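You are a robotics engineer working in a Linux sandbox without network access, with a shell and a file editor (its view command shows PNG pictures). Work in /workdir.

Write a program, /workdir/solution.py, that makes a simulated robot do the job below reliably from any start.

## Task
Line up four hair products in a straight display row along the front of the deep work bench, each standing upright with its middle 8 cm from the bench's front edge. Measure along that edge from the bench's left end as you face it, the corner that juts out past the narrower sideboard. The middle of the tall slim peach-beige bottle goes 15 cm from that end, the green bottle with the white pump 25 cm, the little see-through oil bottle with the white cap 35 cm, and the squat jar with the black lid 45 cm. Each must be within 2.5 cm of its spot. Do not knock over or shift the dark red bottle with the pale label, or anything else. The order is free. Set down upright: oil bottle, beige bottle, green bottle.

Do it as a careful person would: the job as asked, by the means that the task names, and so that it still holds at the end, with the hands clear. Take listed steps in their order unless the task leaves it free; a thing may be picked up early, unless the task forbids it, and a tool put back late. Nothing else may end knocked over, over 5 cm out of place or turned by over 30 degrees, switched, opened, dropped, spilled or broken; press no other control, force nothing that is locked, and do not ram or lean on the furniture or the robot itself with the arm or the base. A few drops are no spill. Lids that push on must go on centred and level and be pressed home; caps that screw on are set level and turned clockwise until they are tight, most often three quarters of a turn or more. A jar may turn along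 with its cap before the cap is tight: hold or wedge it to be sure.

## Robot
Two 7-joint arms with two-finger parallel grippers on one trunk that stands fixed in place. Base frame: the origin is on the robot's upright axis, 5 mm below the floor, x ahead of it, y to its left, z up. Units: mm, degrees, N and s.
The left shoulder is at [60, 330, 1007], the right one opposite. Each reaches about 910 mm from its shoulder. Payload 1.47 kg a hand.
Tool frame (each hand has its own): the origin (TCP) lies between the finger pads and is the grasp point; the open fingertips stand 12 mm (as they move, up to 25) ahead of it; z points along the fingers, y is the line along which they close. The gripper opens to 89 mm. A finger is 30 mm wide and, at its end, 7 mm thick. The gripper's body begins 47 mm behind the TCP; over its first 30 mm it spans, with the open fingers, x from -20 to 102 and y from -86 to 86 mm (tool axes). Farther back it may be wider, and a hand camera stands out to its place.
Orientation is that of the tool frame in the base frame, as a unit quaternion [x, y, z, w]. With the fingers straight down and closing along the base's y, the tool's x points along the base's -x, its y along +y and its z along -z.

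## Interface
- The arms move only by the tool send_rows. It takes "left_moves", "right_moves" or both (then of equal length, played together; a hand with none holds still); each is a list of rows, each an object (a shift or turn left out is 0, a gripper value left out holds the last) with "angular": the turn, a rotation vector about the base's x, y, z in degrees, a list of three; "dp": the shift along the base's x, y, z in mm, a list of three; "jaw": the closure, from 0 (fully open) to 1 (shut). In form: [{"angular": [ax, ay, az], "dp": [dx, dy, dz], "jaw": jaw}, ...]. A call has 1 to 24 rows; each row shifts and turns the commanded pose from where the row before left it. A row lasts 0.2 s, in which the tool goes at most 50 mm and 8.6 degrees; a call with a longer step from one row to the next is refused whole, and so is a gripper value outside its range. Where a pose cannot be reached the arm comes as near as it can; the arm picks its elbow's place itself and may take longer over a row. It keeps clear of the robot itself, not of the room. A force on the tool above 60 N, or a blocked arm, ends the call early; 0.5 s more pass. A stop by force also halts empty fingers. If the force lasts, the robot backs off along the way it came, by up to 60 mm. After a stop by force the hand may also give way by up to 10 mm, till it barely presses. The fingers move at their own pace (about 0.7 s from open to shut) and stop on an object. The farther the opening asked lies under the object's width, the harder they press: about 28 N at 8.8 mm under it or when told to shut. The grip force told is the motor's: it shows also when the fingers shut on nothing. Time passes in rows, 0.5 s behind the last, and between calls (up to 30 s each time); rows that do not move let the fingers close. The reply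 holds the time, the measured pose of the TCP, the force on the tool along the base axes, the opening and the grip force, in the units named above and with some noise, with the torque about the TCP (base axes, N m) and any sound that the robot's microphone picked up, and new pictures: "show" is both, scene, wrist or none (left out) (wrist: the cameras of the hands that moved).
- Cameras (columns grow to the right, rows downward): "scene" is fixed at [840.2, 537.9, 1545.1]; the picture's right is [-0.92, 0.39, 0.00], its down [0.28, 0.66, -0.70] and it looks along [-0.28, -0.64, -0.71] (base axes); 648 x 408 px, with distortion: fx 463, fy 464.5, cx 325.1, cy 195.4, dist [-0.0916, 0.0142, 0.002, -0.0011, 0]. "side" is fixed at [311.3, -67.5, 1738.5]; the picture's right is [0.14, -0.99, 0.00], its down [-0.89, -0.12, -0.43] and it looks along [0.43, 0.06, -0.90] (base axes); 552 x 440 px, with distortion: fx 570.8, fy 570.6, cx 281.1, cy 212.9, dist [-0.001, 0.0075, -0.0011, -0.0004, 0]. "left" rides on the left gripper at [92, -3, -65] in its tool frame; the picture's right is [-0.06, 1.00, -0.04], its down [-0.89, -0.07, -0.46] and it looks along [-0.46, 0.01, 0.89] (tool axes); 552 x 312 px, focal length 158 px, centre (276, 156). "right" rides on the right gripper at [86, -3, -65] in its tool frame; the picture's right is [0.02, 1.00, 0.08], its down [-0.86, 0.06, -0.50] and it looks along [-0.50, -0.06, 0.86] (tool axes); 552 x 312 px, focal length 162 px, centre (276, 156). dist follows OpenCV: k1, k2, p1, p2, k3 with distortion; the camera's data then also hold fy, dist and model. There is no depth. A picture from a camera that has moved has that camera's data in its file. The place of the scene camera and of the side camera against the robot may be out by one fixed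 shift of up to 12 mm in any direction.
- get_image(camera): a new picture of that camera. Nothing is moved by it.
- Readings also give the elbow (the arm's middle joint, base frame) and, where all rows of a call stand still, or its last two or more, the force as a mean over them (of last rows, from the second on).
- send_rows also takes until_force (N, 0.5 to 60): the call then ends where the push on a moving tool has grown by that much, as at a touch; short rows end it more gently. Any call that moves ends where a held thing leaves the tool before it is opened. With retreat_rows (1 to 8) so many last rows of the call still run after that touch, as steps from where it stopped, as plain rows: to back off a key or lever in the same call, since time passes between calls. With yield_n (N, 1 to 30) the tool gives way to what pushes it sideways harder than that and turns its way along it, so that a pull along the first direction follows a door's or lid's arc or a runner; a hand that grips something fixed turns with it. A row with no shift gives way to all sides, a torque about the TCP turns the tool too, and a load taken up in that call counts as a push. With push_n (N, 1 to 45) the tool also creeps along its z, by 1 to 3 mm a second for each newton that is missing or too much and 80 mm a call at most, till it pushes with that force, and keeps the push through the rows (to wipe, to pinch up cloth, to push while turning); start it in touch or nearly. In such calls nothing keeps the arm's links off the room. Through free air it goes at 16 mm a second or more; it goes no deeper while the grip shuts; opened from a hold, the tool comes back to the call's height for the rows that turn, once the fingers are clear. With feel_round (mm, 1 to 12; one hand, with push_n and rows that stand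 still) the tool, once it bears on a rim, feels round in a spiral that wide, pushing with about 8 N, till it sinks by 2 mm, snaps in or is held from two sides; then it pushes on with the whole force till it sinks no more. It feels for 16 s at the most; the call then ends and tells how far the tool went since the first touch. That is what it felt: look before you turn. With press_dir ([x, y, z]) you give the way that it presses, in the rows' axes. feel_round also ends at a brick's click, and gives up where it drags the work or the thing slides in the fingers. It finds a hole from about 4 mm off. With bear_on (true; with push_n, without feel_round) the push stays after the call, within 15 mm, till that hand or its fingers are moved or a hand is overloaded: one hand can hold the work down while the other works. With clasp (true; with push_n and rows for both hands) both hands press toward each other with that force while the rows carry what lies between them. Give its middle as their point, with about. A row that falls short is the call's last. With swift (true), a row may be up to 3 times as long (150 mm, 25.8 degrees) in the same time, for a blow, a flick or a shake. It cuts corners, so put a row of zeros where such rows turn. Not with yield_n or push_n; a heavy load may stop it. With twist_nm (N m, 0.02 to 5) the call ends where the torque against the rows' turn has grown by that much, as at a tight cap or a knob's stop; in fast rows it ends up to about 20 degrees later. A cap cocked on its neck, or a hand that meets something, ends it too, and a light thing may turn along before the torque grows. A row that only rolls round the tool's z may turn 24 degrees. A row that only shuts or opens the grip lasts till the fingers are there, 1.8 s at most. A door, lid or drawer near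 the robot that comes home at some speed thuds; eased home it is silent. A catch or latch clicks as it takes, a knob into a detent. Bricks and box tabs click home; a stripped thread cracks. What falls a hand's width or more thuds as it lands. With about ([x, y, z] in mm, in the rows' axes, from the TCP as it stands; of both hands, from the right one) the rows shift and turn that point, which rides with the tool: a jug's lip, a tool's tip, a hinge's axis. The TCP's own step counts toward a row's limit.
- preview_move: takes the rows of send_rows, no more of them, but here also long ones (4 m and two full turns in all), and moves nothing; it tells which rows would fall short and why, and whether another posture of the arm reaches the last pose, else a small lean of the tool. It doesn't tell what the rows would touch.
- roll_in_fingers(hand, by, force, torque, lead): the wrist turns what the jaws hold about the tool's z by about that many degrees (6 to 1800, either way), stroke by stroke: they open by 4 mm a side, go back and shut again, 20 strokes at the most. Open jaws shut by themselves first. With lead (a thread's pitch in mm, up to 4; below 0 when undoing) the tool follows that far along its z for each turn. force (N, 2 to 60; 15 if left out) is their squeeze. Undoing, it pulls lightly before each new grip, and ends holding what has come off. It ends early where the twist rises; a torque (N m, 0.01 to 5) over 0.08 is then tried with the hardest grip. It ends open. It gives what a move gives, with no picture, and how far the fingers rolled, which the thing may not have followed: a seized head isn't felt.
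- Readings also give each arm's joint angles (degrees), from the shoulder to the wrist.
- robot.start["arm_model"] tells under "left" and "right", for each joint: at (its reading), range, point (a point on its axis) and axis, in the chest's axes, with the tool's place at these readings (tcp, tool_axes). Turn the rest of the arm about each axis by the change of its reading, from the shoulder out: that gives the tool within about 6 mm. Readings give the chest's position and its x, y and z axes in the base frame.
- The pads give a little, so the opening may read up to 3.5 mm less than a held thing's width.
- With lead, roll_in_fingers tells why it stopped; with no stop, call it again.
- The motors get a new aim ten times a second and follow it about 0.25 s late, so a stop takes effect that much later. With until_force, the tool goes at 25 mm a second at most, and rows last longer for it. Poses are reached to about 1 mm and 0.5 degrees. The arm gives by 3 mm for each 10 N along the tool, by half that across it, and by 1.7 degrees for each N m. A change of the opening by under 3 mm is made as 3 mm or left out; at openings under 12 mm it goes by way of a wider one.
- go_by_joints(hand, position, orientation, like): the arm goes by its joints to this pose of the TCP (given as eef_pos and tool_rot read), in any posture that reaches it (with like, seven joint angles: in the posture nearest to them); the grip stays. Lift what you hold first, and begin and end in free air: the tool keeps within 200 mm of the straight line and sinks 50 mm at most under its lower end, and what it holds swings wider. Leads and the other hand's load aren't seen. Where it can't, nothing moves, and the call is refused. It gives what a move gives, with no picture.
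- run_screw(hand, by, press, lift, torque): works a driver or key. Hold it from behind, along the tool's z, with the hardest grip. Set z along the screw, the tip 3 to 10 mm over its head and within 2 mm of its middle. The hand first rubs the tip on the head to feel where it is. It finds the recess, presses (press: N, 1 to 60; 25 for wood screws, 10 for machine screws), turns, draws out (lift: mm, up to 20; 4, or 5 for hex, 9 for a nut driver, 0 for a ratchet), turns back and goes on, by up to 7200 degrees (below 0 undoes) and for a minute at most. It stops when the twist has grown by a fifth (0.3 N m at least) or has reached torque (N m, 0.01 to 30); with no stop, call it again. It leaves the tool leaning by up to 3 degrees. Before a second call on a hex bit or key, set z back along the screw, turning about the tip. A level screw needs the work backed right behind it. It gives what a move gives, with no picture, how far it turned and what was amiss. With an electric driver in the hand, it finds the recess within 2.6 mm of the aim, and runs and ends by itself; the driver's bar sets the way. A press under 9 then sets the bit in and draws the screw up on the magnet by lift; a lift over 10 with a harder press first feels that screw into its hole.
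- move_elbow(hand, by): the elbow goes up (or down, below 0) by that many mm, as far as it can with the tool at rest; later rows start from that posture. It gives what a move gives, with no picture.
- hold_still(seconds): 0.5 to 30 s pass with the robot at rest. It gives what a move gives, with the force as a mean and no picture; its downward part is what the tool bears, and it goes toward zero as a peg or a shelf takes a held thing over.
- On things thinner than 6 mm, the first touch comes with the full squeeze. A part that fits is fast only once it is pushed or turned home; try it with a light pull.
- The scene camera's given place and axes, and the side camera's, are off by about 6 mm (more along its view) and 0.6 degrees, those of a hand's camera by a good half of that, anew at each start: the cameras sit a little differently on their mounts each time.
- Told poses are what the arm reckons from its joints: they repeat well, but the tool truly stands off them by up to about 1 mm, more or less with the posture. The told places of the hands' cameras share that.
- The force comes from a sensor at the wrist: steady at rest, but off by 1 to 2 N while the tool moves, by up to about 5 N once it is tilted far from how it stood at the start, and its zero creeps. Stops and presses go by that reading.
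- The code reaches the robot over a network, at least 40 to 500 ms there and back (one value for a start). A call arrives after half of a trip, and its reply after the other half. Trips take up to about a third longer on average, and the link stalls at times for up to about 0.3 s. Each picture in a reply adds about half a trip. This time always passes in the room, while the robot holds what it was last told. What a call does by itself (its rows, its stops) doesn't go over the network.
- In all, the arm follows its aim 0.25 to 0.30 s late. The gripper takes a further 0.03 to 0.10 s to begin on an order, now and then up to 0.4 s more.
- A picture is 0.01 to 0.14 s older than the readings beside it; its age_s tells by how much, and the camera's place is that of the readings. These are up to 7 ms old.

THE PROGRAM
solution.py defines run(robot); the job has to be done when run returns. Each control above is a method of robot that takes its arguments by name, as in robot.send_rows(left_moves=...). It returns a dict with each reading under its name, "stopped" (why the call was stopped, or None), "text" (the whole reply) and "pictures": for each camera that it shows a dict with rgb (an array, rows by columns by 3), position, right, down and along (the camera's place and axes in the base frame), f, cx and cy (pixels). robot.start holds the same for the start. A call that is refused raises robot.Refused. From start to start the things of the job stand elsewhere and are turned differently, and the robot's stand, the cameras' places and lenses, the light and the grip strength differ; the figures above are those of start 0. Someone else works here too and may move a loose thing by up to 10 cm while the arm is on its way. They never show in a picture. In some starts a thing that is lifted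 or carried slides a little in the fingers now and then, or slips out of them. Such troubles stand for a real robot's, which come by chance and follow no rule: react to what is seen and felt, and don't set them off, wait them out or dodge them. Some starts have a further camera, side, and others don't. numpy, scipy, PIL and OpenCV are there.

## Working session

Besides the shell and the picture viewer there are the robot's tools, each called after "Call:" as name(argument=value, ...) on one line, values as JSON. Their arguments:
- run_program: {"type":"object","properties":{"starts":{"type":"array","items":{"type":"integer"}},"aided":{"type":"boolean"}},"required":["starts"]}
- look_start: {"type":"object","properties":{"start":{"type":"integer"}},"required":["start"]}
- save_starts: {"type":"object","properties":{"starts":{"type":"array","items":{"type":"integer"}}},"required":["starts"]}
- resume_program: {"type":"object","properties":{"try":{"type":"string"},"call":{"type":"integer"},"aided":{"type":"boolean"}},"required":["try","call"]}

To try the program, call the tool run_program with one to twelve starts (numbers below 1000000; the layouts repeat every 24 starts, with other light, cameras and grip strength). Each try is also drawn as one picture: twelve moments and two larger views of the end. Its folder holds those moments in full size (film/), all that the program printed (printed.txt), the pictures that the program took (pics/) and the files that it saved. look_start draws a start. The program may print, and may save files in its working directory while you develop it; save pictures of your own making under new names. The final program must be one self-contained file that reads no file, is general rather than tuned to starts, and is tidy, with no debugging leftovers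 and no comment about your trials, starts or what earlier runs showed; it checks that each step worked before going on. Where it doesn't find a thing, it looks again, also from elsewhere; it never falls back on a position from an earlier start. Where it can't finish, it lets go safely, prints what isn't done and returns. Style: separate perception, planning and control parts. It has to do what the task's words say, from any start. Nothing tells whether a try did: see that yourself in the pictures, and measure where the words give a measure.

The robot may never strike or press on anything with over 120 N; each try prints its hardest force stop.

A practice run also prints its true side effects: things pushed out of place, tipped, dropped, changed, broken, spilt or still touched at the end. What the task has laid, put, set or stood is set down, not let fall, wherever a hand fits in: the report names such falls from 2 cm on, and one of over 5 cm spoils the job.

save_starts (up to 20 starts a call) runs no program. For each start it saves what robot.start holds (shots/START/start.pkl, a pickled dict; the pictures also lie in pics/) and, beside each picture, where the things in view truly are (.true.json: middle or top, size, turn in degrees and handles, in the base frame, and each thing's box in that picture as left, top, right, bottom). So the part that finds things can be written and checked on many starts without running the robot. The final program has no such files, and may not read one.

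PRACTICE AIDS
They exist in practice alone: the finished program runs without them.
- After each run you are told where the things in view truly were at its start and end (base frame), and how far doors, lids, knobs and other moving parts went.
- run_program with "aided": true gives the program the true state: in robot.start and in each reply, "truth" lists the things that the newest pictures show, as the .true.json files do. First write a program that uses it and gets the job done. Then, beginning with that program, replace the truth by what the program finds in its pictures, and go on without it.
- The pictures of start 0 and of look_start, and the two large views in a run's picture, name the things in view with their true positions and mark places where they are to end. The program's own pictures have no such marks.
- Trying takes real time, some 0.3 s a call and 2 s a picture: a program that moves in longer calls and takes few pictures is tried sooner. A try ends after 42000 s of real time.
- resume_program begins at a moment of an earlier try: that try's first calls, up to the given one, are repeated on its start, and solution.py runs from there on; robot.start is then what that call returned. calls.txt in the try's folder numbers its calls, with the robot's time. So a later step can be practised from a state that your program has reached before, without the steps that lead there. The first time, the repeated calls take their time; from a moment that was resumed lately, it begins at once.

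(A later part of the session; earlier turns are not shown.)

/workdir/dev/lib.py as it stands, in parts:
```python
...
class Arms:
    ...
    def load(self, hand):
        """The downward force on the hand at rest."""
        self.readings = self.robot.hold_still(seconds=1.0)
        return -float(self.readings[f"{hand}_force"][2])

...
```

Call:
run_program(starts=[7200,7201,7202,7203,7204,7205,7206,7207,7208,7209,7210,7211])

```text
start 7200: the program ran to its end; ended at 334 s after 178 calls; force stops 0; side effects: none; picture: runs/018_start7200/film.png
truly, at the start (base frame, mm): pomade jar middle [808.0, -1.0, 850.0], turned -3.0 degrees; work bench top top [984.0, -402.0, 820.0], turned -3.0 degrees; hair oil bottle middle [821.0, -263.0, 868.0], turned 2.0 degrees; leave-in milk bottle middle [760.0, -113.0, 910.0], turned 173.0 degrees; argan serum bottle middle [733.0, 254.0, 909.0], turned -176.0 degrees; colour rinse bottle middle [706.0, -268.0, 894.0], turned 83.0 degrees; argan serum pump middle [733.0, 260.0, 1018.0], slid to -0.0 (shut 0.0, open 13.0); colour rinse bottle cap middle [706.0, -268.0, 961.0], turned 83.0 degrees; leave-in milk bottle cap middle [760.0, -113.0, 986.0], turned 173.0 degrees
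truly, at the end (base frame, mm): pomade jar middle [680.0, -143.0, 850.0], turned -10.0 degrees; work bench top top [984.0, -402.0, 820.0], turned -3.0 degrees; hair oil bottle middle [685.0, -44.0, 868.0], turned 50.0 degrees; leave-in milk bottle middle [698.0, 152.0, 910.0], turned -121.0 degrees; argan serum bottle middle [693.0, 54.0, 909.0], turned 171.0 degrees; colour rinse bottle middle [706.0, -268.0, 894.0], turned 83.0 degrees; colour rinse bottle cap middle [706.0, -268.0, 961.0], turned 83.0 degrees; leave-in milk bottle cap middle [698.0, 152.0, 986.0], turned -121.0 degrees
truly, parts that move: argan serum pump slides from 0 (shut) to 13 (open) mm: -0 at the start, -0 to -0 on the way, -0 at the end; tenth roller clip jaw turns from 0 (shut) to 30 (open) degrees: -0 at the start, -0 to -0 on the way, -0 at the end; wig turns from 0 (shut) to 360 (open) degrees: -0 at the start, -0 to -0 on the way, -0 at the end
Done: the beige bottle stands 3 mm from its spot.
Done: the green bottle stands 3 mm from its spot.
Done: the oil bottle stands 2 mm from its spot.
Done: the jar stands 2 mm from its spot.

start 7201: the program ran to its end; ended at 277 s after 153 calls; force stops 0; side effects: none; picture: runs/018_start7201/film.png
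truly, at the start (base frame, mm): pomade jar middle [763.0, 70.0, 835.0], turned 0.0 degrees; work bench top top [960.0, -321.0, 805.0], turned 0.0 degrees; hair oil bottle middle [693.0, -154.0, 853.0], turned 126.0 degrees; leave-in milk bottle middle [681.0, 153.0, 895.0], turned 170.0 degrees; argan serum bottle middle [772.0, 173.0, 894.0], turned -12.0 degrees; colour rinse bottle middle [632.0, -299.0, 879.0], turned -125.0 degrees; leave-in milk bottle cap middle [681.0, 153.0, 971.0], turned 170.0 degrees; colour rinse bottle cap middle [632.0, -299.0, 946.0], turned -125.0 degrees; argan serum pump middle [770.0, 167.0, 1003.0], slid to -0.0 (shut 0.0, open 13.0); hair oil bottle cap middle [693.0, -154.0, 896.0], turned 126.0 degrees; pomade jar lid middle [763.0, 70.0, 861.0], turned 0.0 degrees
truly, at the end (base frame, mm): pomade jar middle [644.0, -82.0, 835.0], turned -31.0 degrees; work bench top top [960.0, -321.0, 805.0], turned 0.0 degrees; hair oil bottle middle [644.0, 18.0, 853.0], turned 131.0 degrees; leave-in milk bottle middle [647.0, 219.0, 895.0], turned 176.0 degrees; argan serum bottle middle [645.0, 119.0, 894.0], turned -24.0 degrees; colour rinse bottle middle [632.0, -299.0, 879.0], turned -125.0 degrees; colour rinse bottle cap middle [632.0, -299.0, 946.0], turned -125.0 degrees; leave-in milk bottle cap middle [647.0, 219.0, 971.0], turned 176.0 degrees; argan serum pump middle [643.0, 113.0, 1003.0], slid to -0.0 (shut 0.0, open 13.0)
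truly, parts that move: argan serum pump slides from 0 (shut) to 13 (open) mm: -0 at the start, -0 to -0 on the way, -0 at the end; wig turns from 0 (shut) to 360 (open) degrees: -0 at the start, -0 to -0 on the way, -0 at the end; bench first drawer slides from 0 (shut) to 370 (open) mm: 0 at the start, 0 to 0 on the way, 0 at the end
Done: the beige bottle stands 1 mm from its spot.
Done: the green bottle stands 2 mm from its spot.
Done: the oil bottle stands 2 mm from its spot.
Done: the jar stands 3 mm from its spot.

start 7202: the program ran to its end; ended at 464 s after 230 calls; force stops 0; side effects: none; picture: runs/018_start7202/film.png
truly, at the start (base frame, mm): pomade jar middle [764.0, -63.0, 854.0], turned -6.0 degrees; work bench top top [923.0, -472.0, 824.0], turned -6.0 degrees; hair oil bottle middle [646.0, -467.0, 872.0], turned 126.0 degrees; leave-in milk bottle middle [660.0, 28.0, 914.0], turned -4.0 degrees; argan serum bottle middle [803.0, 199.0, 913.0], turned -172.0 degrees; colour rinse bottle middle [656.0, -278.0, 898.0], turned -8.0 degrees; colour rinse bottle cap middle [656.0, -278.0, 964.0], turned -8.0 degrees; leave-in milk bottle cap middle [660.0, 28.0, 989.0], turned -4.0 degrees; hair oil bottle cap middle [646.0, -467.0, 914.0], turned 126.0 degrees; pomade jar lid middle [764.0, -63.0, 880.0], turned -6.0 degrees
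truly, at the end (base frame, mm): pomade jar middle [633.0, -202.0, 854.0], turned -42.0 degrees; work bench top top [923.0, -472.0, 824.0], turned -6.0 degrees; hair oil bottle middle [642.0, -103.0, 872.0], turned 145.0 degrees; leave-in milk bottle middle [662.0, 96.0, 914.0], turned 26.0 degrees; argan serum bottle middle [654.0, -4.0, 913.0], turned 170.0 degrees; colour rinse bottle middle [656.0, -278.0, 898.0], turned -8.0 degrees; colour rinse bottle cap middle [656.0, -278.0, 964.0], turned -8.0 degrees; leave-in milk bottle cap middle [662.0, 96.0, 989.0], turned 26.0 degrees
truly, parts that move: argan serum pump slides from 0 (shut) to 13 (open) mm: -0 at the start, -0 to -0 on the way, -0 at the end; wig turns from 0 (shut) to 360 (open) degrees: -0 at the start, -0 to -0 on the way, -0 at the end; bench first drawer slides from 0 (shut) to 370 (open) mm: 0 at the start, 0 to 0 on the way, 0 at the end; thirteenth roller clip jaw turns from 0 (shut) to 30 (open) degrees: -0 at the start, -0 to -0 on the way, -0 at the end; tenth roller clip jaw turns from 0 (shut) to 30 (open) degrees: -0 at the start, -0 to -0 on the way, -0 at the end; eleventh roller clip jaw turns from 0 (shut) to 30 (open) degrees: -0 at the start, -0 to -0 on the way, -0 at the end; fourth sectioning clip jaw turns from 0 (shut) to 27 (open) degrees: -0 at the start, -0 to -0 on the way, -0 at the end
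Done: the beige bottle stands 1 mm from its spot.
Done: the green bottle stands 4 mm from its spot.
Done: the oil bottle stands 1 mm from its spot.
Done: the jar stands 2 mm from its spot.

start 7203: the program ran to its end; ended at 282 s after 153 calls; force stops 0; side effects: none; picture: runs/018_start7203/film.png
truly, at the start (base frame, mm): pomade jar middle [798.0, 25.0, 833.0], turned -3.0 degrees; work bench top top [977.0, -368.0, 803.0], turned -3.0 degrees; hair oil bottle middle [758.0, -302.0, 851.0], turned -1.0 degrees; leave-in milk bottle middle [681.0, 88.0, 892.0], turned -135.0 degrees; argan serum bottle middle [822.0, 118.0, 891.0], turned 169.0 degrees; colour rinse bottle middle [663.0, -287.0, 876.0], turned -127.0 degrees; colour rinse bottle cap middle [663.0, -287.0, 942.0], turned -127.0 degrees; leave-in milk bottle cap middle [681.0, 88.0, 966.0], turned -135.0 degrees
truly, at the end (base frame, mm): pomade jar middle [676.0, -126.0, 833.0], turned -9.0 degrees; work bench top top [977.0, -368.0, 803.0], turned -3.0 degrees; hair oil bottle middle [677.0, -26.0, 851.0], turned 5.0 degrees; leave-in milk bottle middle [687.0, 174.0, 892.0], turned -129.0 degrees; argan serum bottle middle [686.0, 75.0, 891.0], turned 163.0 degrees; colour rinse bottle middle [663.0, -287.0, 876.0], turned -127.0 degrees; colour rinse bottle cap middle [663.0, -287.0, 942.0], turned -127.0 degrees; leave-in milk bottle cap middle [687.0, 174.0, 966.0], turned -129.0 degrees
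truly, parts that move: argan serum pump slides from 0 (shut) to 13 (open) mm: -0 at the start, -0 to -0 on the way, -0 at the end; wig turns from 0 (shut) to 360 (open) degrees: 0 at the start, 0 to 0 on the way, 0 at the end; bench first drawer slides from 0 (shut) to 364 (open) mm: 0 at the start, 0 to 0 on the way, 0 at the end
Done: the beige bottle stands 1 mm from its spot.
Done: the green bottle stands 2 mm from its spot.
Done: the oil bottle stands 2 mm from its spot.
Done: the jar stands 1 mm from its spot.

start 7204: the program ran to its end; ended at 321 s after 181 calls; force stops 0; side effects: none; picture: runs/018_start7204/film.png
truly, at the start (base frame, mm): pomade jar middle [763.0, 10.0, 847.0], turned -5.0 degrees; work bench top top [930.0, -395.0, 817.0], turned -5.0 degrees; hair oil bottle middle [694.0, -283.0, 865.0], turned 36.0 degrees; leave-in milk bottle middle [725.0, -133.0, 907.0], turned -137.0 degrees; argan serum bottle middle [739.0, 169.0, 906.0], turned 23.0 degrees; colour rinse bottle middle [607.0, -370.0, 891.0], turned -112.0 degrees; colour rinse bottle cap middle [607.0, -370.0, 957.0], turned -112.0 degrees; argan serum pump middle [741.0, 163.0, 1015.0], slid to -0.0 (shut 0.0, open 13.0); leave-in milk bottle cap middle [725.0, -133.0, 982.0], turned -137.0 degrees; hair oil bottle cap middle [694.0, -283.0, 907.0], turned 36.0 degrees
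truly, at the end (base frame, mm): pomade jar middle [630.0, -127.0, 847.0], turned -11.0 degrees; work bench top top [930.0, -395.0, 817.0], turned -5.0 degrees; hair oil bottle middle [639.0, -28.0, 865.0], turned 77.0 degrees; leave-in milk bottle middle [652.0, 171.0, 907.0], turned -127.0 degrees; argan serum bottle middle [648.0, 73.0, 906.0], turned 23.0 degrees; colour rinse bottle middle [607.0, -370.0, 891.0], turned -112.0 degrees; colour rinse bottle cap middle [607.0, -370.0, 957.0], turned -112.0 degrees; leave-in milk bottle cap middle [652.0, 171.0, 982.0], turned -127.0 degrees; argan serum pump middle [650.0, 67.0, 1015.0], slid to -0.0 (shut 0.0, open 13.0)
truly, parts that move: argan serum pump slides from 0 (shut) to 13 (open) mm: -0 at the start, -0 to -0 on the way, -0 at the end; wig turns from 0 (shut) to 360 (open) degrees: -0 at the start, -0 to -0 on the way, -0 at the end; fourth sectioning clip jaw turns from 0 (shut) to 27 (open) degrees: -0 at the start, -0 to -0 on the way, -0 at the end
Done: the beige bottle stands 3 mm from its spot.
Done: the green bottle stands 2 mm from its spot.
Done: the oil bottle stands 2 mm from its spot.
Done: the jar stands 3 mm from its spot.

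start 7205: the program ran to its end; ended at 318 s after 179 calls; force stops 0; side effects: none; picture: runs/018_start7205/film.png
truly, at the start (base frame, mm): pomade jar middle [769.0, 3.0, 842.0], turned -2.0 degrees; work bench top top [957.0, -393.0, 812.0], turned -2.0 degrees; hair oil bottle middle [907.0, -267.0, 860.0], turned 83.0 degrees; leave-in milk bottle middle [664.0, 14.0, 902.0], turned -5.0 degrees; argan serum bottle middle [608.0, 250.0, 901.0], turned 42.0 degrees; colour rinse bottle middle [654.0, -310.0, 886.0], turned 65.0 degrees; colour rinse bottle cap middle [654.0, -310.0, 952.0], turned 65.0 degrees; argan serum pump middle [612.0, 245.0, 1010.0], slid to -0.0 (shut 0.0, open 13.0); leave-in milk bottle cap middle [664.0, 14.0, 977.0], turned -5.0 degrees; pomade jar lid middle [769.0, 3.0, 868.0], turned -2.0 degrees
truly, at the end (base frame, mm): pomade jar middle [644.0, -144.0, 842.0], turned -25.0 degrees; work bench top top [957.0, -393.0, 812.0], turned -2.0 degrees; hair oil bottle middle [647.0, -44.0, 860.0], turned 137.0 degrees; leave-in milk bottle middle [655.0, 155.0, 902.0], turned 18.0 degrees; argan serum bottle middle [651.0, 56.0, 901.0], turned 31.0 degrees; colour rinse bottle middle [654.0, -310.0, 886.0], turned 65.0 degrees; colour rinse bottle cap middle [654.0, -310.0, 952.0], turned 65.0 degrees; leave-in milk bottle cap middle [655.0, 155.0, 977.0], turned 18.0 degrees
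truly, parts that move: argan serum pump slides from 0 (shut) to 13 (open) mm: -0 at the start, -0 to -0 on the way, -0 at the end; wig turns from 0 (shut) to 360 (open) degrees: -0 at the start, -0 to -0 on the way, -0 at the end; bench first drawer slides from 0 (shut) to 370 (open) mm: 0 at the start, 0 to 0 on the way, 0 at the end
Done: the beige bottle stands 1 mm from its spot.
Done: the green bottle stands 1 mm from its spot.
Done: the oil bottle stands 1 mm from its spot.
Done: the jar stands 1 mm from its spot.

start 7206: the program ran to its end; ended at 357 s after 185 calls; force stops 0; side effects: none; picture: runs/018_start7206/film.png
truly, at the start (base frame, mm): pomade jar middle [771.0, 12.0, 835.0], turned -5.0 degrees; work bench top top [935.0, -395.0, 805.0], turned -5.0 degrees; hair oil bottle middle [746.0, -348.0, 853.0], turned -5.0 degrees; leave-in milk bottle middle [745.0, -90.0, 895.0], turned 127.0 degrees; argan serum bottle middle [835.0, 246.0, 894.0], turned -121.0 degrees; colour rinse bottle middle [635.0, -210.0, 879.0], turned -155.0 degrees; colour rinse bottle cap middle [635.0, -210.0, 946.0], turned -155.0 degrees; leave-in milk bottle cap middle [745.0, -90.0, 971.0], turned 127.0 degrees
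truly, at the end (base frame, mm): pomade jar middle [640.0, -126.0, 835.0], turned -28.0 degrees; work bench top top [935.0, -395.0, 805.0], turned -5.0 degrees; hair oil bottle middle [647.0, -29.0, 853.0], turned 36.0 degrees; leave-in milk bottle middle [668.0, 171.0, 895.0], turned 175.0 degrees; argan serum bottle middle [659.0, 71.0, 894.0], turned -133.0 degrees; colour rinse bottle middle [635.0, -210.0, 879.0], turned -155.0 degrees; colour rinse bottle cap middle [635.0, -210.0, 946.0], turned -155.0 degrees; leave-in milk bottle cap middle [668.0, 171.0, 971.0], turned 175.0 degrees; argan serum pump middle [655.0, 76.0, 1003.0], slid to -0.0 (shut 0.0, open 13.0)
truly, parts that move: argan serum pump slides from 0 (shut) to 13 (open) mm: -0 at the start, -0 to -0 on the way, -0 at the end; wig turns from 0 (shut) to 360 (open) degrees: -0 at the start, -0 to -0 on the way, -0 at the end
Done: the beige bottle stands 2 mm from its spot.
Done: the green bottle stands 2 mm from its spot.
Done: the oil bottle stands 1 mm from its spot.
Done: the jar stands 2 mm from its spot.

start 7207: the program ran to its end; ended at 467 s after 245 calls; force stops 0; side effects: none; picture: runs/018_start7207/film.png
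truly, at the start (base frame, mm): pomade jar middle [759.0, 30.0, 827.0], turned -2.0 degrees; work bench top top [944.0, -359.0, 797.0], turned -2.0 degrees; hair oil bottle middle [654.0, -345.0, 844.0], turned -139.0 degrees; leave-in milk bottle middle [673.0, 68.0, 886.0], turned 96.0 degrees; argan serum bottle middle [796.0, 269.0, 885.0], turned 5.0 degrees; colour rinse bottle middle [614.0, -279.0, 870.0], turned 5.0 degrees; colour rinse bottle cap middle [614.0, -279.0, 935.0], turned 5.0 degrees; hair oil bottle cap middle [654.0, -345.0, 886.0], turned -139.0 degrees; leave-in milk bottle cap middle [673.0, 68.0, 960.0], turned 96.0 degrees; patterned tin middle [661.0, -486.0, 869.0], turned 70.0 degrees
truly, at the end (base frame, mm): pomade jar middle [644.0, -122.0, 827.0], turned -13.0 degrees; work bench top top [944.0, -359.0, 797.0], turned -2.0 degrees; hair oil bottle middle [638.0, -24.0, 844.0], turned -73.0 degrees; leave-in milk bottle middle [642.0, 176.0, 886.0], turned 123.0 degrees; argan serum bottle middle [641.0, 77.0, 885.0], turned -12.0 degrees; colour rinse bottle middle [614.0, -279.0, 870.0], turned 5.0 degrees; colour rinse bottle cap middle [614.0, -279.0, 935.0], turned 5.0 degrees; leave-in milk bottle cap middle [642.0, 176.0, 960.0], turned 123.0 degrees; argan serum pump middle [640.0, 70.0, 992.0], slid to -0.0 (shut 0.0, open 13.0)
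truly, parts that move: argan serum pump slides from 0 (shut) to 13 (open) mm: -0 at the start, -0 to -0 on the way, -0 at the end; tenth roller clip jaw turns from 0 (shut) to 30 (open) degrees: -0 at the start, -0 to -0 on the way, -0 at the end; thirteenth roller clip jaw turns from 0 (shut) to 30 (open) degrees: -0 at the start, -0 to -0 on the way, -0 at the end; bench first drawer slides from 0 (shut) to 363 (open) mm: 0 at the start, 0 to 0 on the way, 0 at the end; sixth roller clip jaw turns from 0 (shut) to 30 (open) degrees: -0 at the start, -0 to -0 on the way, -0 at the end; wig turns from 0 (shut) to 360 (open) degrees: 0 at the start, 0 to 0 on the way, 0 at the end
The jar has slid in the fingers; taking it anew.
The jar has slid in the fingers; taking it anew.
Looking again: the green bottle was held up on its way (stopped in row 4 (left hand): the force on the tool changed by as much as was asked; the commanded pose now lies on the row's line, as far along as the tool got).
Done: the beige bottle stands 4 mm from its spot.
Done: the green bottle stands 4 mm from its spot.
Done: the oil bottle stands 6 mm from its spot.
Done: the jar stands 3 mm from its spot.

start 7208: the program ran to its end; ended at 292 s after 152 calls; force stops 0; side effects: none; picture: runs/018_start7208/film.png
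truly, at the start (base frame, mm): pomade jar middle [786.0, 74.0, 845.0], turned 3.0 degrees; work bench top top [1005.0, -306.0, 815.0], turned 3.0 degrees; hair oil bottle middle [684.0, -284.0, 863.0], turned 127.0 degrees; leave-in milk bottle middle [713.0, 160.0, 905.0], turned 106.0 degrees; argan serum bottle middle [613.0, 129.0, 904.0], turned 174.0 degrees; colour rinse bottle middle [714.0, -203.0, 889.0], turned 4.0 degrees; argan serum pump middle [613.0, 135.0, 1013.0], slid to -0.0 (shut 0.0, open 13.0); leave-in milk bottle cap middle [713.0, 160.0, 980.0], turned 106.0 degrees; colour rinse bottle cap middle [714.0, -203.0, 955.0], turned 4.0 degrees; hair oil bottle cap middle [684.0, -284.0, 905.0], turned 127.0 degrees; pomade jar lid middle [786.0, 74.0, 871.0], turned 3.0 degrees
truly, at the end (base frame, mm): pomade jar middle [674.0, -81.0, 845.0], turned -15.0 degrees; work bench top top [1005.0, -306.0, 815.0], turned 3.0 degrees; hair oil bottle middle [671.0, 18.0, 863.0], turned 145.0 degrees; leave-in milk bottle middle [660.0, 218.0, 905.0], turned 149.0 degrees; argan serum bottle middle [666.0, 120.0, 904.0], turned 174.0 degrees; colour rinse bottle middle [714.0, -203.0, 889.0], turned 4.0 degrees; leave-in milk bottle cap middle [660.0, 218.0, 980.0], turned 149.0 degrees; argan serum pump middle [667.0, 127.0, 1013.0], slid to -0.0 (shut 0.0, open 13.0)
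truly, parts that move: argan serum pump slides from 0 (shut) to 13 (open) mm: -0 at the start, -0 to -0 on the way, -0 at the end; bench first drawer slides from 0 (shut) to 370 (open) mm: 0 at the start, 0 to 0 on the way, 0 at the end; wig turns from 0 (shut) to 360 (open) degrees: -0 at the start, -0 to -0 on the way, -0 at the end
Done: the beige bottle stands 1 mm from its spot.
Done: the green bottle stands 3 mm from its spot.
Done: the oil bottle stands 3 mm from its spot.
Done: the jar stands 1 mm from its spot.

start 7209: the program ran to its end; ended at 335 s after 175 calls; force stops 0; side effects: none; picture: runs/018_start7209/film.png
truly, at the start (base frame, mm): pomade jar middle [755.0, -47.0, 852.0], turned -4.0 degrees; work bench top top [925.0, -451.0, 822.0], turned -4.0 degrees; hair oil bottle middle [759.0, -321.0, 870.0], turned 147.0 degrees; leave-in milk bottle middle [624.0, 12.0, 912.0], turned 146.0 degrees; argan serum bottle middle [816.0, 212.0, 911.0], turned -92.0 degrees; colour rinse bottle middle [656.0, -296.0, 896.0], turned 179.0 degrees; leave-in milk bottle cap middle [624.0, 12.0, 987.0], turned 146.0 degrees; colour rinse bottle cap middle [656.0, -296.0, 962.0], turned 179.0 degrees; argan serum pump middle [810.0, 212.0, 1020.0], slid to -0.0 (shut 0.0, open 13.0); pomade jar lid middle [755.0, -47.0, 878.0], turned -4.0 degrees
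truly, at the end (base frame, mm): pomade jar middle [624.0, -189.0, 852.0], turned -10.0 degrees; work bench top top [925.0, -451.0, 822.0], turned -4.0 degrees; hair oil bottle middle [631.0, -88.0, 870.0], turned 153.0 degrees; leave-in milk bottle middle [645.0, 113.0, 912.0], turned -178.0 degrees; argan serum bottle middle [640.0, 9.0, 911.0], turned -110.0 degrees; colour rinse bottle middle [656.0, -296.0, 896.0], turned 179.0 degrees; colour rinse bottle cap middle [656.0, -296.0, 962.0], turned 179.0 degrees; leave-in milk bottle cap middle [645.0, 113.0, 987.0], turned -178.0 degrees
truly, parts that move: argan serum pump slides from 0 (shut) to 13 (open) mm: -0 at the start, -0 to -0 on the way, -0 at the end; wig turns from 0 (shut) to 360 (open) degrees: -0 at the start, -0 to -0 on the way, -0 at the end; fourth sectioning clip jaw turns from 0 (shut) to 27 (open) degrees: -0 at the start, -0 to -0 on the way, -0 at the end
Done: the beige bottle stands 3 mm from its spot.
Done: the green bottle stands 2 mm from its spot.
Done: the oil bottle stands 1 mm from its spot.
Done: the jar stands 1 mm from its spot.

start 7210: the program ran to its end; ended at 382 s after 180 calls; force stops 0; side effects: none; picture: runs/018_start7210/film.png
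truly, at the start (base frame, mm): pomade jar middle [768.0, -75.0, 843.0], turned -7.0 degrees; work bench top top [919.0, -486.0, 813.0], turned -7.0 degrees; hair oil bottle middle [633.0, -413.0, 861.0], turned 54.0 degrees; leave-in milk bottle middle [680.0, -18.0, 903.0], turned -14.0 degrees; argan serum bottle middle [861.0, 158.0, 902.0], turned -90.0 degrees; colour rinse bottle middle [557.0, -423.0, 887.0], turned 4.0 degrees; colour rinse bottle cap middle [557.0, -423.0, 953.0], turned 4.0 degrees; leave-in milk bottle cap middle [680.0, -18.0, 978.0], turned -14.0 degrees; hair oil bottle cap middle [633.0, -413.0, 903.0], turned 54.0 degrees
truly, at the end (base frame, mm): pomade jar middle [632.0, -209.0, 843.0], turned -13.0 degrees; work bench top top [919.0, -486.0, 813.0], turned -7.0 degrees; hair oil bottle middle [644.0, -110.0, 861.0], turned 84.0 degrees; leave-in milk bottle middle [669.0, 88.0, 903.0], turned 16.0 degrees; argan serum bottle middle [658.0, -12.0, 902.0], turned -102.0 degrees; colour rinse bottle middle [557.0, -423.0, 887.0], turned 4.0 degrees; colour rinse bottle cap middle [557.0, -423.0, 953.0], turned 4.0 degrees
truly, parts that move: argan serum pump slides from 0 (shut) to 13 (open) mm: -0 at the start, -0 to -0 on the way, -0 at the end; wig turns from 0 (shut) to 360 (open) degrees: -0 at the start, -0 to -0 on the way, -0 at the end; bench first drawer slides from 0 (shut) to 370 (open) mm: 0 at the start, 0 to 0 on the way, 0 at the end
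Done: the beige bottle stands 1 mm from its spot.
Done: the green bottle stands 2 mm from its spot.
Done: the oil bottle stands 2 mm from its spot.
Done: the jar stands 2 mm from its spot.

start 7211: the program ran to its end; ended at 310 s after 145 calls; force stops 0; side effects: none; picture: runs/018_start7211/film.png
truly, at the start (base frame, mm): pomade jar middle [536.0, -579.0, 851.0], turned -47.0 degrees; work bench top top [388.0, -991.0, 821.0], turned -47.0 degrees; hair oil bottle middle [348.0, -703.0, 869.0], turned 170.0 degrees; leave-in milk bottle middle [519.0, -453.0, 911.0], turned -142.0 degrees; argan serum bottle middle [693.0, -480.0, 910.0], turned 75.0 degrees; colour rinse bottle middle [250.0, -725.0, 895.0], turned -173.0 degrees; leave-in milk bottle cap middle [519.0, -453.0, 987.0], turned -142.0 degrees; pomade jar lid middle [536.0, -579.0, 877.0], turned -47.0 degrees; argan serum pump middle [699.0, -482.0, 1019.0], slid to -0.0 (shut 0.0, open 13.0); hair oil bottle cap middle [348.0, -703.0, 912.0], turned 170.0 degrees; colour rinse bottle cap middle [250.0, -725.0, 962.0], turned -173.0 degrees; small hair roller middle [636.0, -601.0, 843.0], turned -36.0 degrees; large hair roller middle [605.0, -707.0, 850.0], turned 6.0 degrees; medium hair roller middle [694.0, -622.0, 847.0], turned -98.0 degrees; medium hair roller middle [664.0, -688.0, 847.0], turned -167.0 degrees; medium hair roller middle [584.0, -766.0, 847.0], turned -82.0 degrees
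truly, at the end (base frame, mm): pomade jar middle [341.0, -593.0, 851.0], turned -46.0 degrees; work bench top top [388.0, -991.0, 821.0], turned -47.0 degrees; hair oil bottle middle [416.0, -526.0, 869.0], turned 176.0 degrees; leave-in milk bottle middle [562.0, -391.0, 911.0], turned -129.0 degrees; argan serum bottle middle [493.0, -457.0, 910.0], turned 69.0 degrees; colour rinse bottle middle [250.0, -725.0, 895.0], turned -173.0 degrees; argan serum pump middle [499.0, -460.0, 1019.0], slid to -0.0 (shut 0.0, open 13.0); leave-in milk bottle cap middle [562.0, -391.0, 987.0], turned -129.0 degrees; hair oil bottle cap middle [416.0, -526.0, 912.0], turned 176.0 degrees
truly, parts that move: argan serum pump slides from 0 (shut) to 13 (open) mm: -0 at the start, -0 to -0 on the way, -0 at the end; wig turns from 0 (shut) to 360 (open) degrees: -0 at the start, -0 to -0 on the way, -0 at the end; bench first drawer slides from 0 (shut) to 370 (open) mm: 0 at the start, 0 to 0 on the way, 0 at the end
Done: the beige bottle stands 2 mm from its spot.
Done: the green bottle stands 2 mm from its spot.
Done: the oil bottle stands 1 mm from its spot.
Done: the jar stands 4 mm from its spot.
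```

```bash
cd /workdir && ls runs/018_start7207 && cat > dev/meas.py <<'E'
# rows: start, jar0(x,y), top(x,y), then end jar, oil, beige, green (x,y)
import sys,numpy as np
for line in sys.stdin:
    v=list(map(float,line.split()))
    if not v: continue
    s=int(v[0]); p=np.array(v[1:]).reshape(-1,2); j0,top=p[:2]
    sc=.984 if s%24 in(3,7,12,14) else 1
    yaw=np.arctan2(*(j0-top)[::-1])-np.arctan2(390,-200)
    inw=np.array([np.cos(yaw),np.sin(yaw)]); al=np.array([inw[1],-inw[0]])
    c=top-400*sc*inw-690*sc*al
    e=[np.array([(q-c)@al-u,(q-c)@inw-80]) for q,u in zip(p[2:],(450,350,150,250))]
    print(s,f'yaw {np.degrees(yaw):.1f}',*[n+str(x.round().astype(int)) for n,x in zip('JOBG',e)],'max %.0f'%max(map(np.linalg.norm,e)))
E
python dev/meas.py <<'E'
7200 808 -1 984 -402 680 -143 685 -44 698 152 693 54
7201 763 70 960 -321 644 -82 644 18 647 219 645 119
7202 764 -63 923 -472 633 -202 642 -103 662 96 654 -4
7203 798 25 977 -368 676 -126 677 -26 687 174 686 75
7204 763 10 930 -395 630 -127 639 -28 652 171 648 73
7205 769 3 957 -393 644 -144 647 -44 655 155 651 56
7206 771 12 935 -395 640 -126 647 -29 668 171 659 71
7207 759 30 944 -359 644 -122 638 -24 642 176 641 77
7208 786 74 1005 -306 674 -81 671 18 660 218 666 120
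7209 755 -47 925 -451 624 -189 631 -88 645 113 640 9
7210 768 -75 919 -486 632 -209 644 -110 669 88 658 -12
7211 536 -579 388 -991 341 -593 416 -526 562 -391 493 -457
E
cat runs/018_start7207/calls.txt | cut -c1-170 | sed -n 95,175p
```

```text
calls.txt
film
film.png
pics
printed.txt
solution.py
7200 yaw -3.5 J[0 1] O[1 0] B[4 1] G[2 2] max 4
7201 yaw -0.4 J[3 2] O[3 2] B[2 3] G[2 2] max 4
7202 yaw -5.9 J[1 4] O[2 3] B[2 2] G[2 4] max 5
7203 yaw -2.7 J[1 2] O[ 1 -2] B[ 1 -1] G[0 2] max 2
7204 yaw -4.7 J[-2 -1] O[-2  0] B[-1 -4] G[-3  0] max 4
7205 yaw -1.8 J[1 0] O[ 1 -1] B[1 1] G[1 0] max 2
7206 yaw -5.2 J[-1  2] O[2 0] B[1 3] G[1 3] max 3
7207 yaw -1.7 J[1 7] O[ 3 -2] B[ 3 -4] G[ 2 -2] max 7
7208 yaw 2.8 J[-1  0] O[0 2] B[0 1] G[-2  2] max 3
7209 yaw -4.3 J[1 0] O[ 0 -1] B[-1 -2] G[3 1] max 3
7210 yaw -7.0 J[0 1] O[0 1] B[1 2] G[1 3] max 4
7211 yaw -46.9 J[ 2 -3] O[2 0] B[3 1] G[-1  2] max 4
95 187.0 s send_rows
96 187.2 s get_image
97 190.5 s send_rows
98 192.7 s send_rows
99 195.3 s send_rows
100 195.5 s get_image
101 199.8 s send_rows
102 203.1 s send_rows
103 205.5 s go_by_joints
104 206.7 s send_rows
105 206.9 s get_image
106 207.5 s preview_move
107 210.2 s send_rows
108 210.5 s get_image
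109 214.9 s send_rows
110 215.1 s get_image
111 217.2 s hold_still
112 219.6 s send_rows
113 221.1 s send_rows
114 222.8 s hold_still
115 224.6 s send_rows
116 226.0 s send_rows
117 231.2 s send_rows
118 231.5 s get_image
119 233.4 s hold_still
120 235.2 s send_rows
121 236.5 s send_rows
122 241.6 s send_rows
123 241.8 s get_image
124 243.8 s hold_still
125 245.6 s send_rows
126 246.9 s send_rows
127 252.2 s send_rows
128 252.4 s get_image
129 254.4 s hold_still
130 256.2 s send_rows
131 257.5 s send_rows
132 261.5 s send_rows
133 261.7 s get_image
134 265.1 s send_rows
135 266.8 s send_rows
136 269.2 s send_rows
137 269.5 s get_image
138 272.5 s send_rows
139 275.3 s go_by_joints
140 276.6 s send_rows
141 280.7 s go_by_joints
142 282.1 s send_rows
143 282.3 s get_image
144 282.9 s preview_move
145 285.8 s send_rows
146 286.0 s get_image
147 290.6 s send_rows
148 290.9 s get_image
149 292.9 s hold_still
150 294.9 s send_rows
151 296.4 s send_rows
152 298.2 s hold_still
153 300.4 s send_rows
154 300.7 s get_image
155 302.7 s hold_still
156 304.2 s send_rows
157 306.2 s send_rows
158 309.9 s send_rows
159 313.3 s send_rows
160 314.5 s send_rows
161 316.1 s go_by_joints
162 316.4 s get_image
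163 318.1 s go_by_joints
164 319.2 s send_rows
165 319.5 s get_image
166 320.8 s send_rows
167 324.4 s go_by_joints
168 326.1 s go_by_joints
169 326.3 s get_image
170 327.9 s go_by_joints
171 329.0 s send_rows
172 329.3 s get_image
173 330.6 s send_rows
174 332.0 s go_by_joints
175 332.2 s get_image
```

View /workdir/runs/018_start7207/film.png

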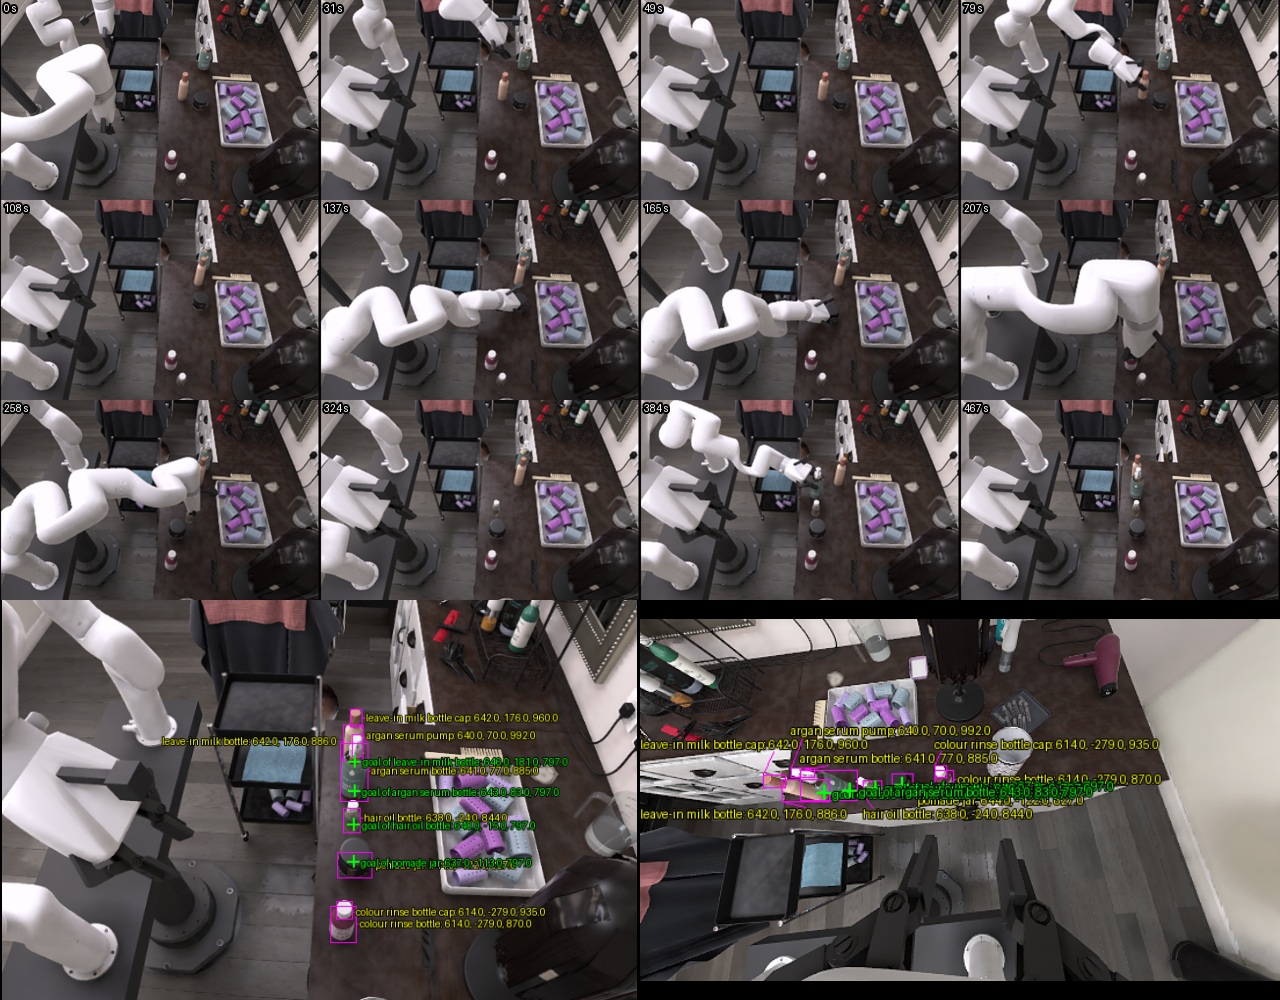

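```bash
cd /workdir && ls runs/018_start7207/pics | grep png | tr '\n' ' '; ls runs/018_start7207/film; grep -n get_image runs/018_start7207/calls.txt | awk '{print NR": "$0}' | sed -n 30,48p
```

```text
000_left.png 000_right.png 000_scene.png 000_side.png 009_left.png 010_right.png 013_left.png 016_left.png 022_right.png 025_right.png 029_right.png 032_left.png 033_right.png 037_left.png 041_left.png 043_left.png 051_left.png 055_left.png 060_left.png 069_right.png 073_right.png 076_right.png 083_right.png 099_right.png 114_right.png 120_right.png 125_right.png 131_right.png 134_right.png 136_right.png 146_right.png 151_right.png 157_right.png 163_right.png 167_right.png 174_left.png 177_left.png 180_left.png 186_left.png 195_left.png 198_left.png 203_right.png 206_right.png 209_right.png 211_left.png 212_right.png 217_left.png 220_left.png 222_left.png 229_left.png 232_left.png 235_left.png 240_left.png 245_left.png 248_left.png 251_left.png 257_left.png 260_left.png 265_left.png 268_left.png 271_left.png 276_right.png 279_right.png 282_right.png 284_left.png 285_right.png 00_0s.png
01_31s.png
02_49s.png
03_79s.png
04_108s.png
05_137s.png
06_165s.png
07_207s.png
08_258s.png
09_324s.png
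10_384s.png
11_467s.png
30: 133:133 261.7 s get_image
31: 137:137 269.5 s get_image
32: 143:143 282.3 s get_image
33: 146:146 286.0 s get_image
34: 148:148 290.9 s get_image
35: 154:154 300.7 s get_image
36: 162:162 316.4 s get_image
37: 165:165 319.5 s get_image
38: 169:169 326.3 s get_image
39: 172:172 329.3 s get_image
40: 175:175 332.2 s get_image
41: 177:177 335.9 s get_image
42: 178:178 336.4 s get_image
43: 182:182 345.7 s get_image
44: 185:185 349.8 s get_image
45: 187:187 354.8 s get_image
46: 193:193 367.5 s get_image
47: 196:196 374.8 s get_image
48: 199:199 381.0 s get_image
```

```bash
cd /workdir && python - <<'E'
from PIL import Image
d='runs/018_start7207/pics/'
n=['174_left','177_left','180_left','186_left','220_left','222_left']
W=Image.new('RGB',(2*828,3*468))
for i,x in enumerate(n): W.paste(Image.open(d+x+'.png').resize((828,468),Image.LANCZOS),((i%2)*828,(i//2)*468))
W.save('dev/h.png')
import json
for x in n: print(x,json.load(open(d+x+'.json')))
E
```

```text
174_left {'position': [674.7, 302.8, 1236.5], 'right': [-0.2722, -0.9616, -0.037], 'down': [-0.8762, 0.2635, -0.4036], 'along': [0.3977, -0.0774, -0.9142], 'f': 144.2, 'cx': 276.0, 'cy': 156.0, 'age_s': 0.046}
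177_left {'position': [711.9, 295.0, 1067.4], 'right': [-0.271, -0.9611, -0.0525], 'down': [-0.8366, 0.2622, -0.4811], 'along': [0.4761, -0.0865, -0.8751], 'f': 144.2, 'cx': 276.0, 'cy': 156.0, 'age_s': 0.05}
180_left {'position': [774.5, 278.6, 1033.0], 'right': [-0.2629, -0.9638, -0.0442], 'down': [-0.8393, 0.251, -0.4823], 'along': [0.476, -0.0897, -0.8749], 'f': 144.2, 'cx': 276.0, 'cy': 156.0, 'age_s': 0.033}
186_left {'position': [755.9, 267.8, 1047.9], 'right': [-0.2859, -0.957, -0.0489], 'down': [-0.8337, 0.2736, -0.4796], 'along': [0.4724, -0.0963, -0.8761], 'f': 144.2, 'cx': 276.0, 'cy': 156.0, 'age_s': 0.023}
220_left {'position': [655.4, 293.1, 1020.9], 'right': [-0.2485, -0.9667, -0.0615], 'down': [-0.6228, 0.2081, -0.7543], 'along': [0.7419, -0.1491, -0.6537], 'f': 144.2, 'cx': 276.0, 'cy': 156.0, 'age_s': 0.037}
222_left {'position': [728.2, 274.2, 1011.4], 'right': [-0.2492, -0.966, -0.0679], 'down': [-0.6293, 0.2149, -0.7468], 'along': [0.7361, -0.1434, -0.6615], 'f': 144.2, 'cx': 276.0, 'cy': 156.0, 'age_s': 0.033}
```

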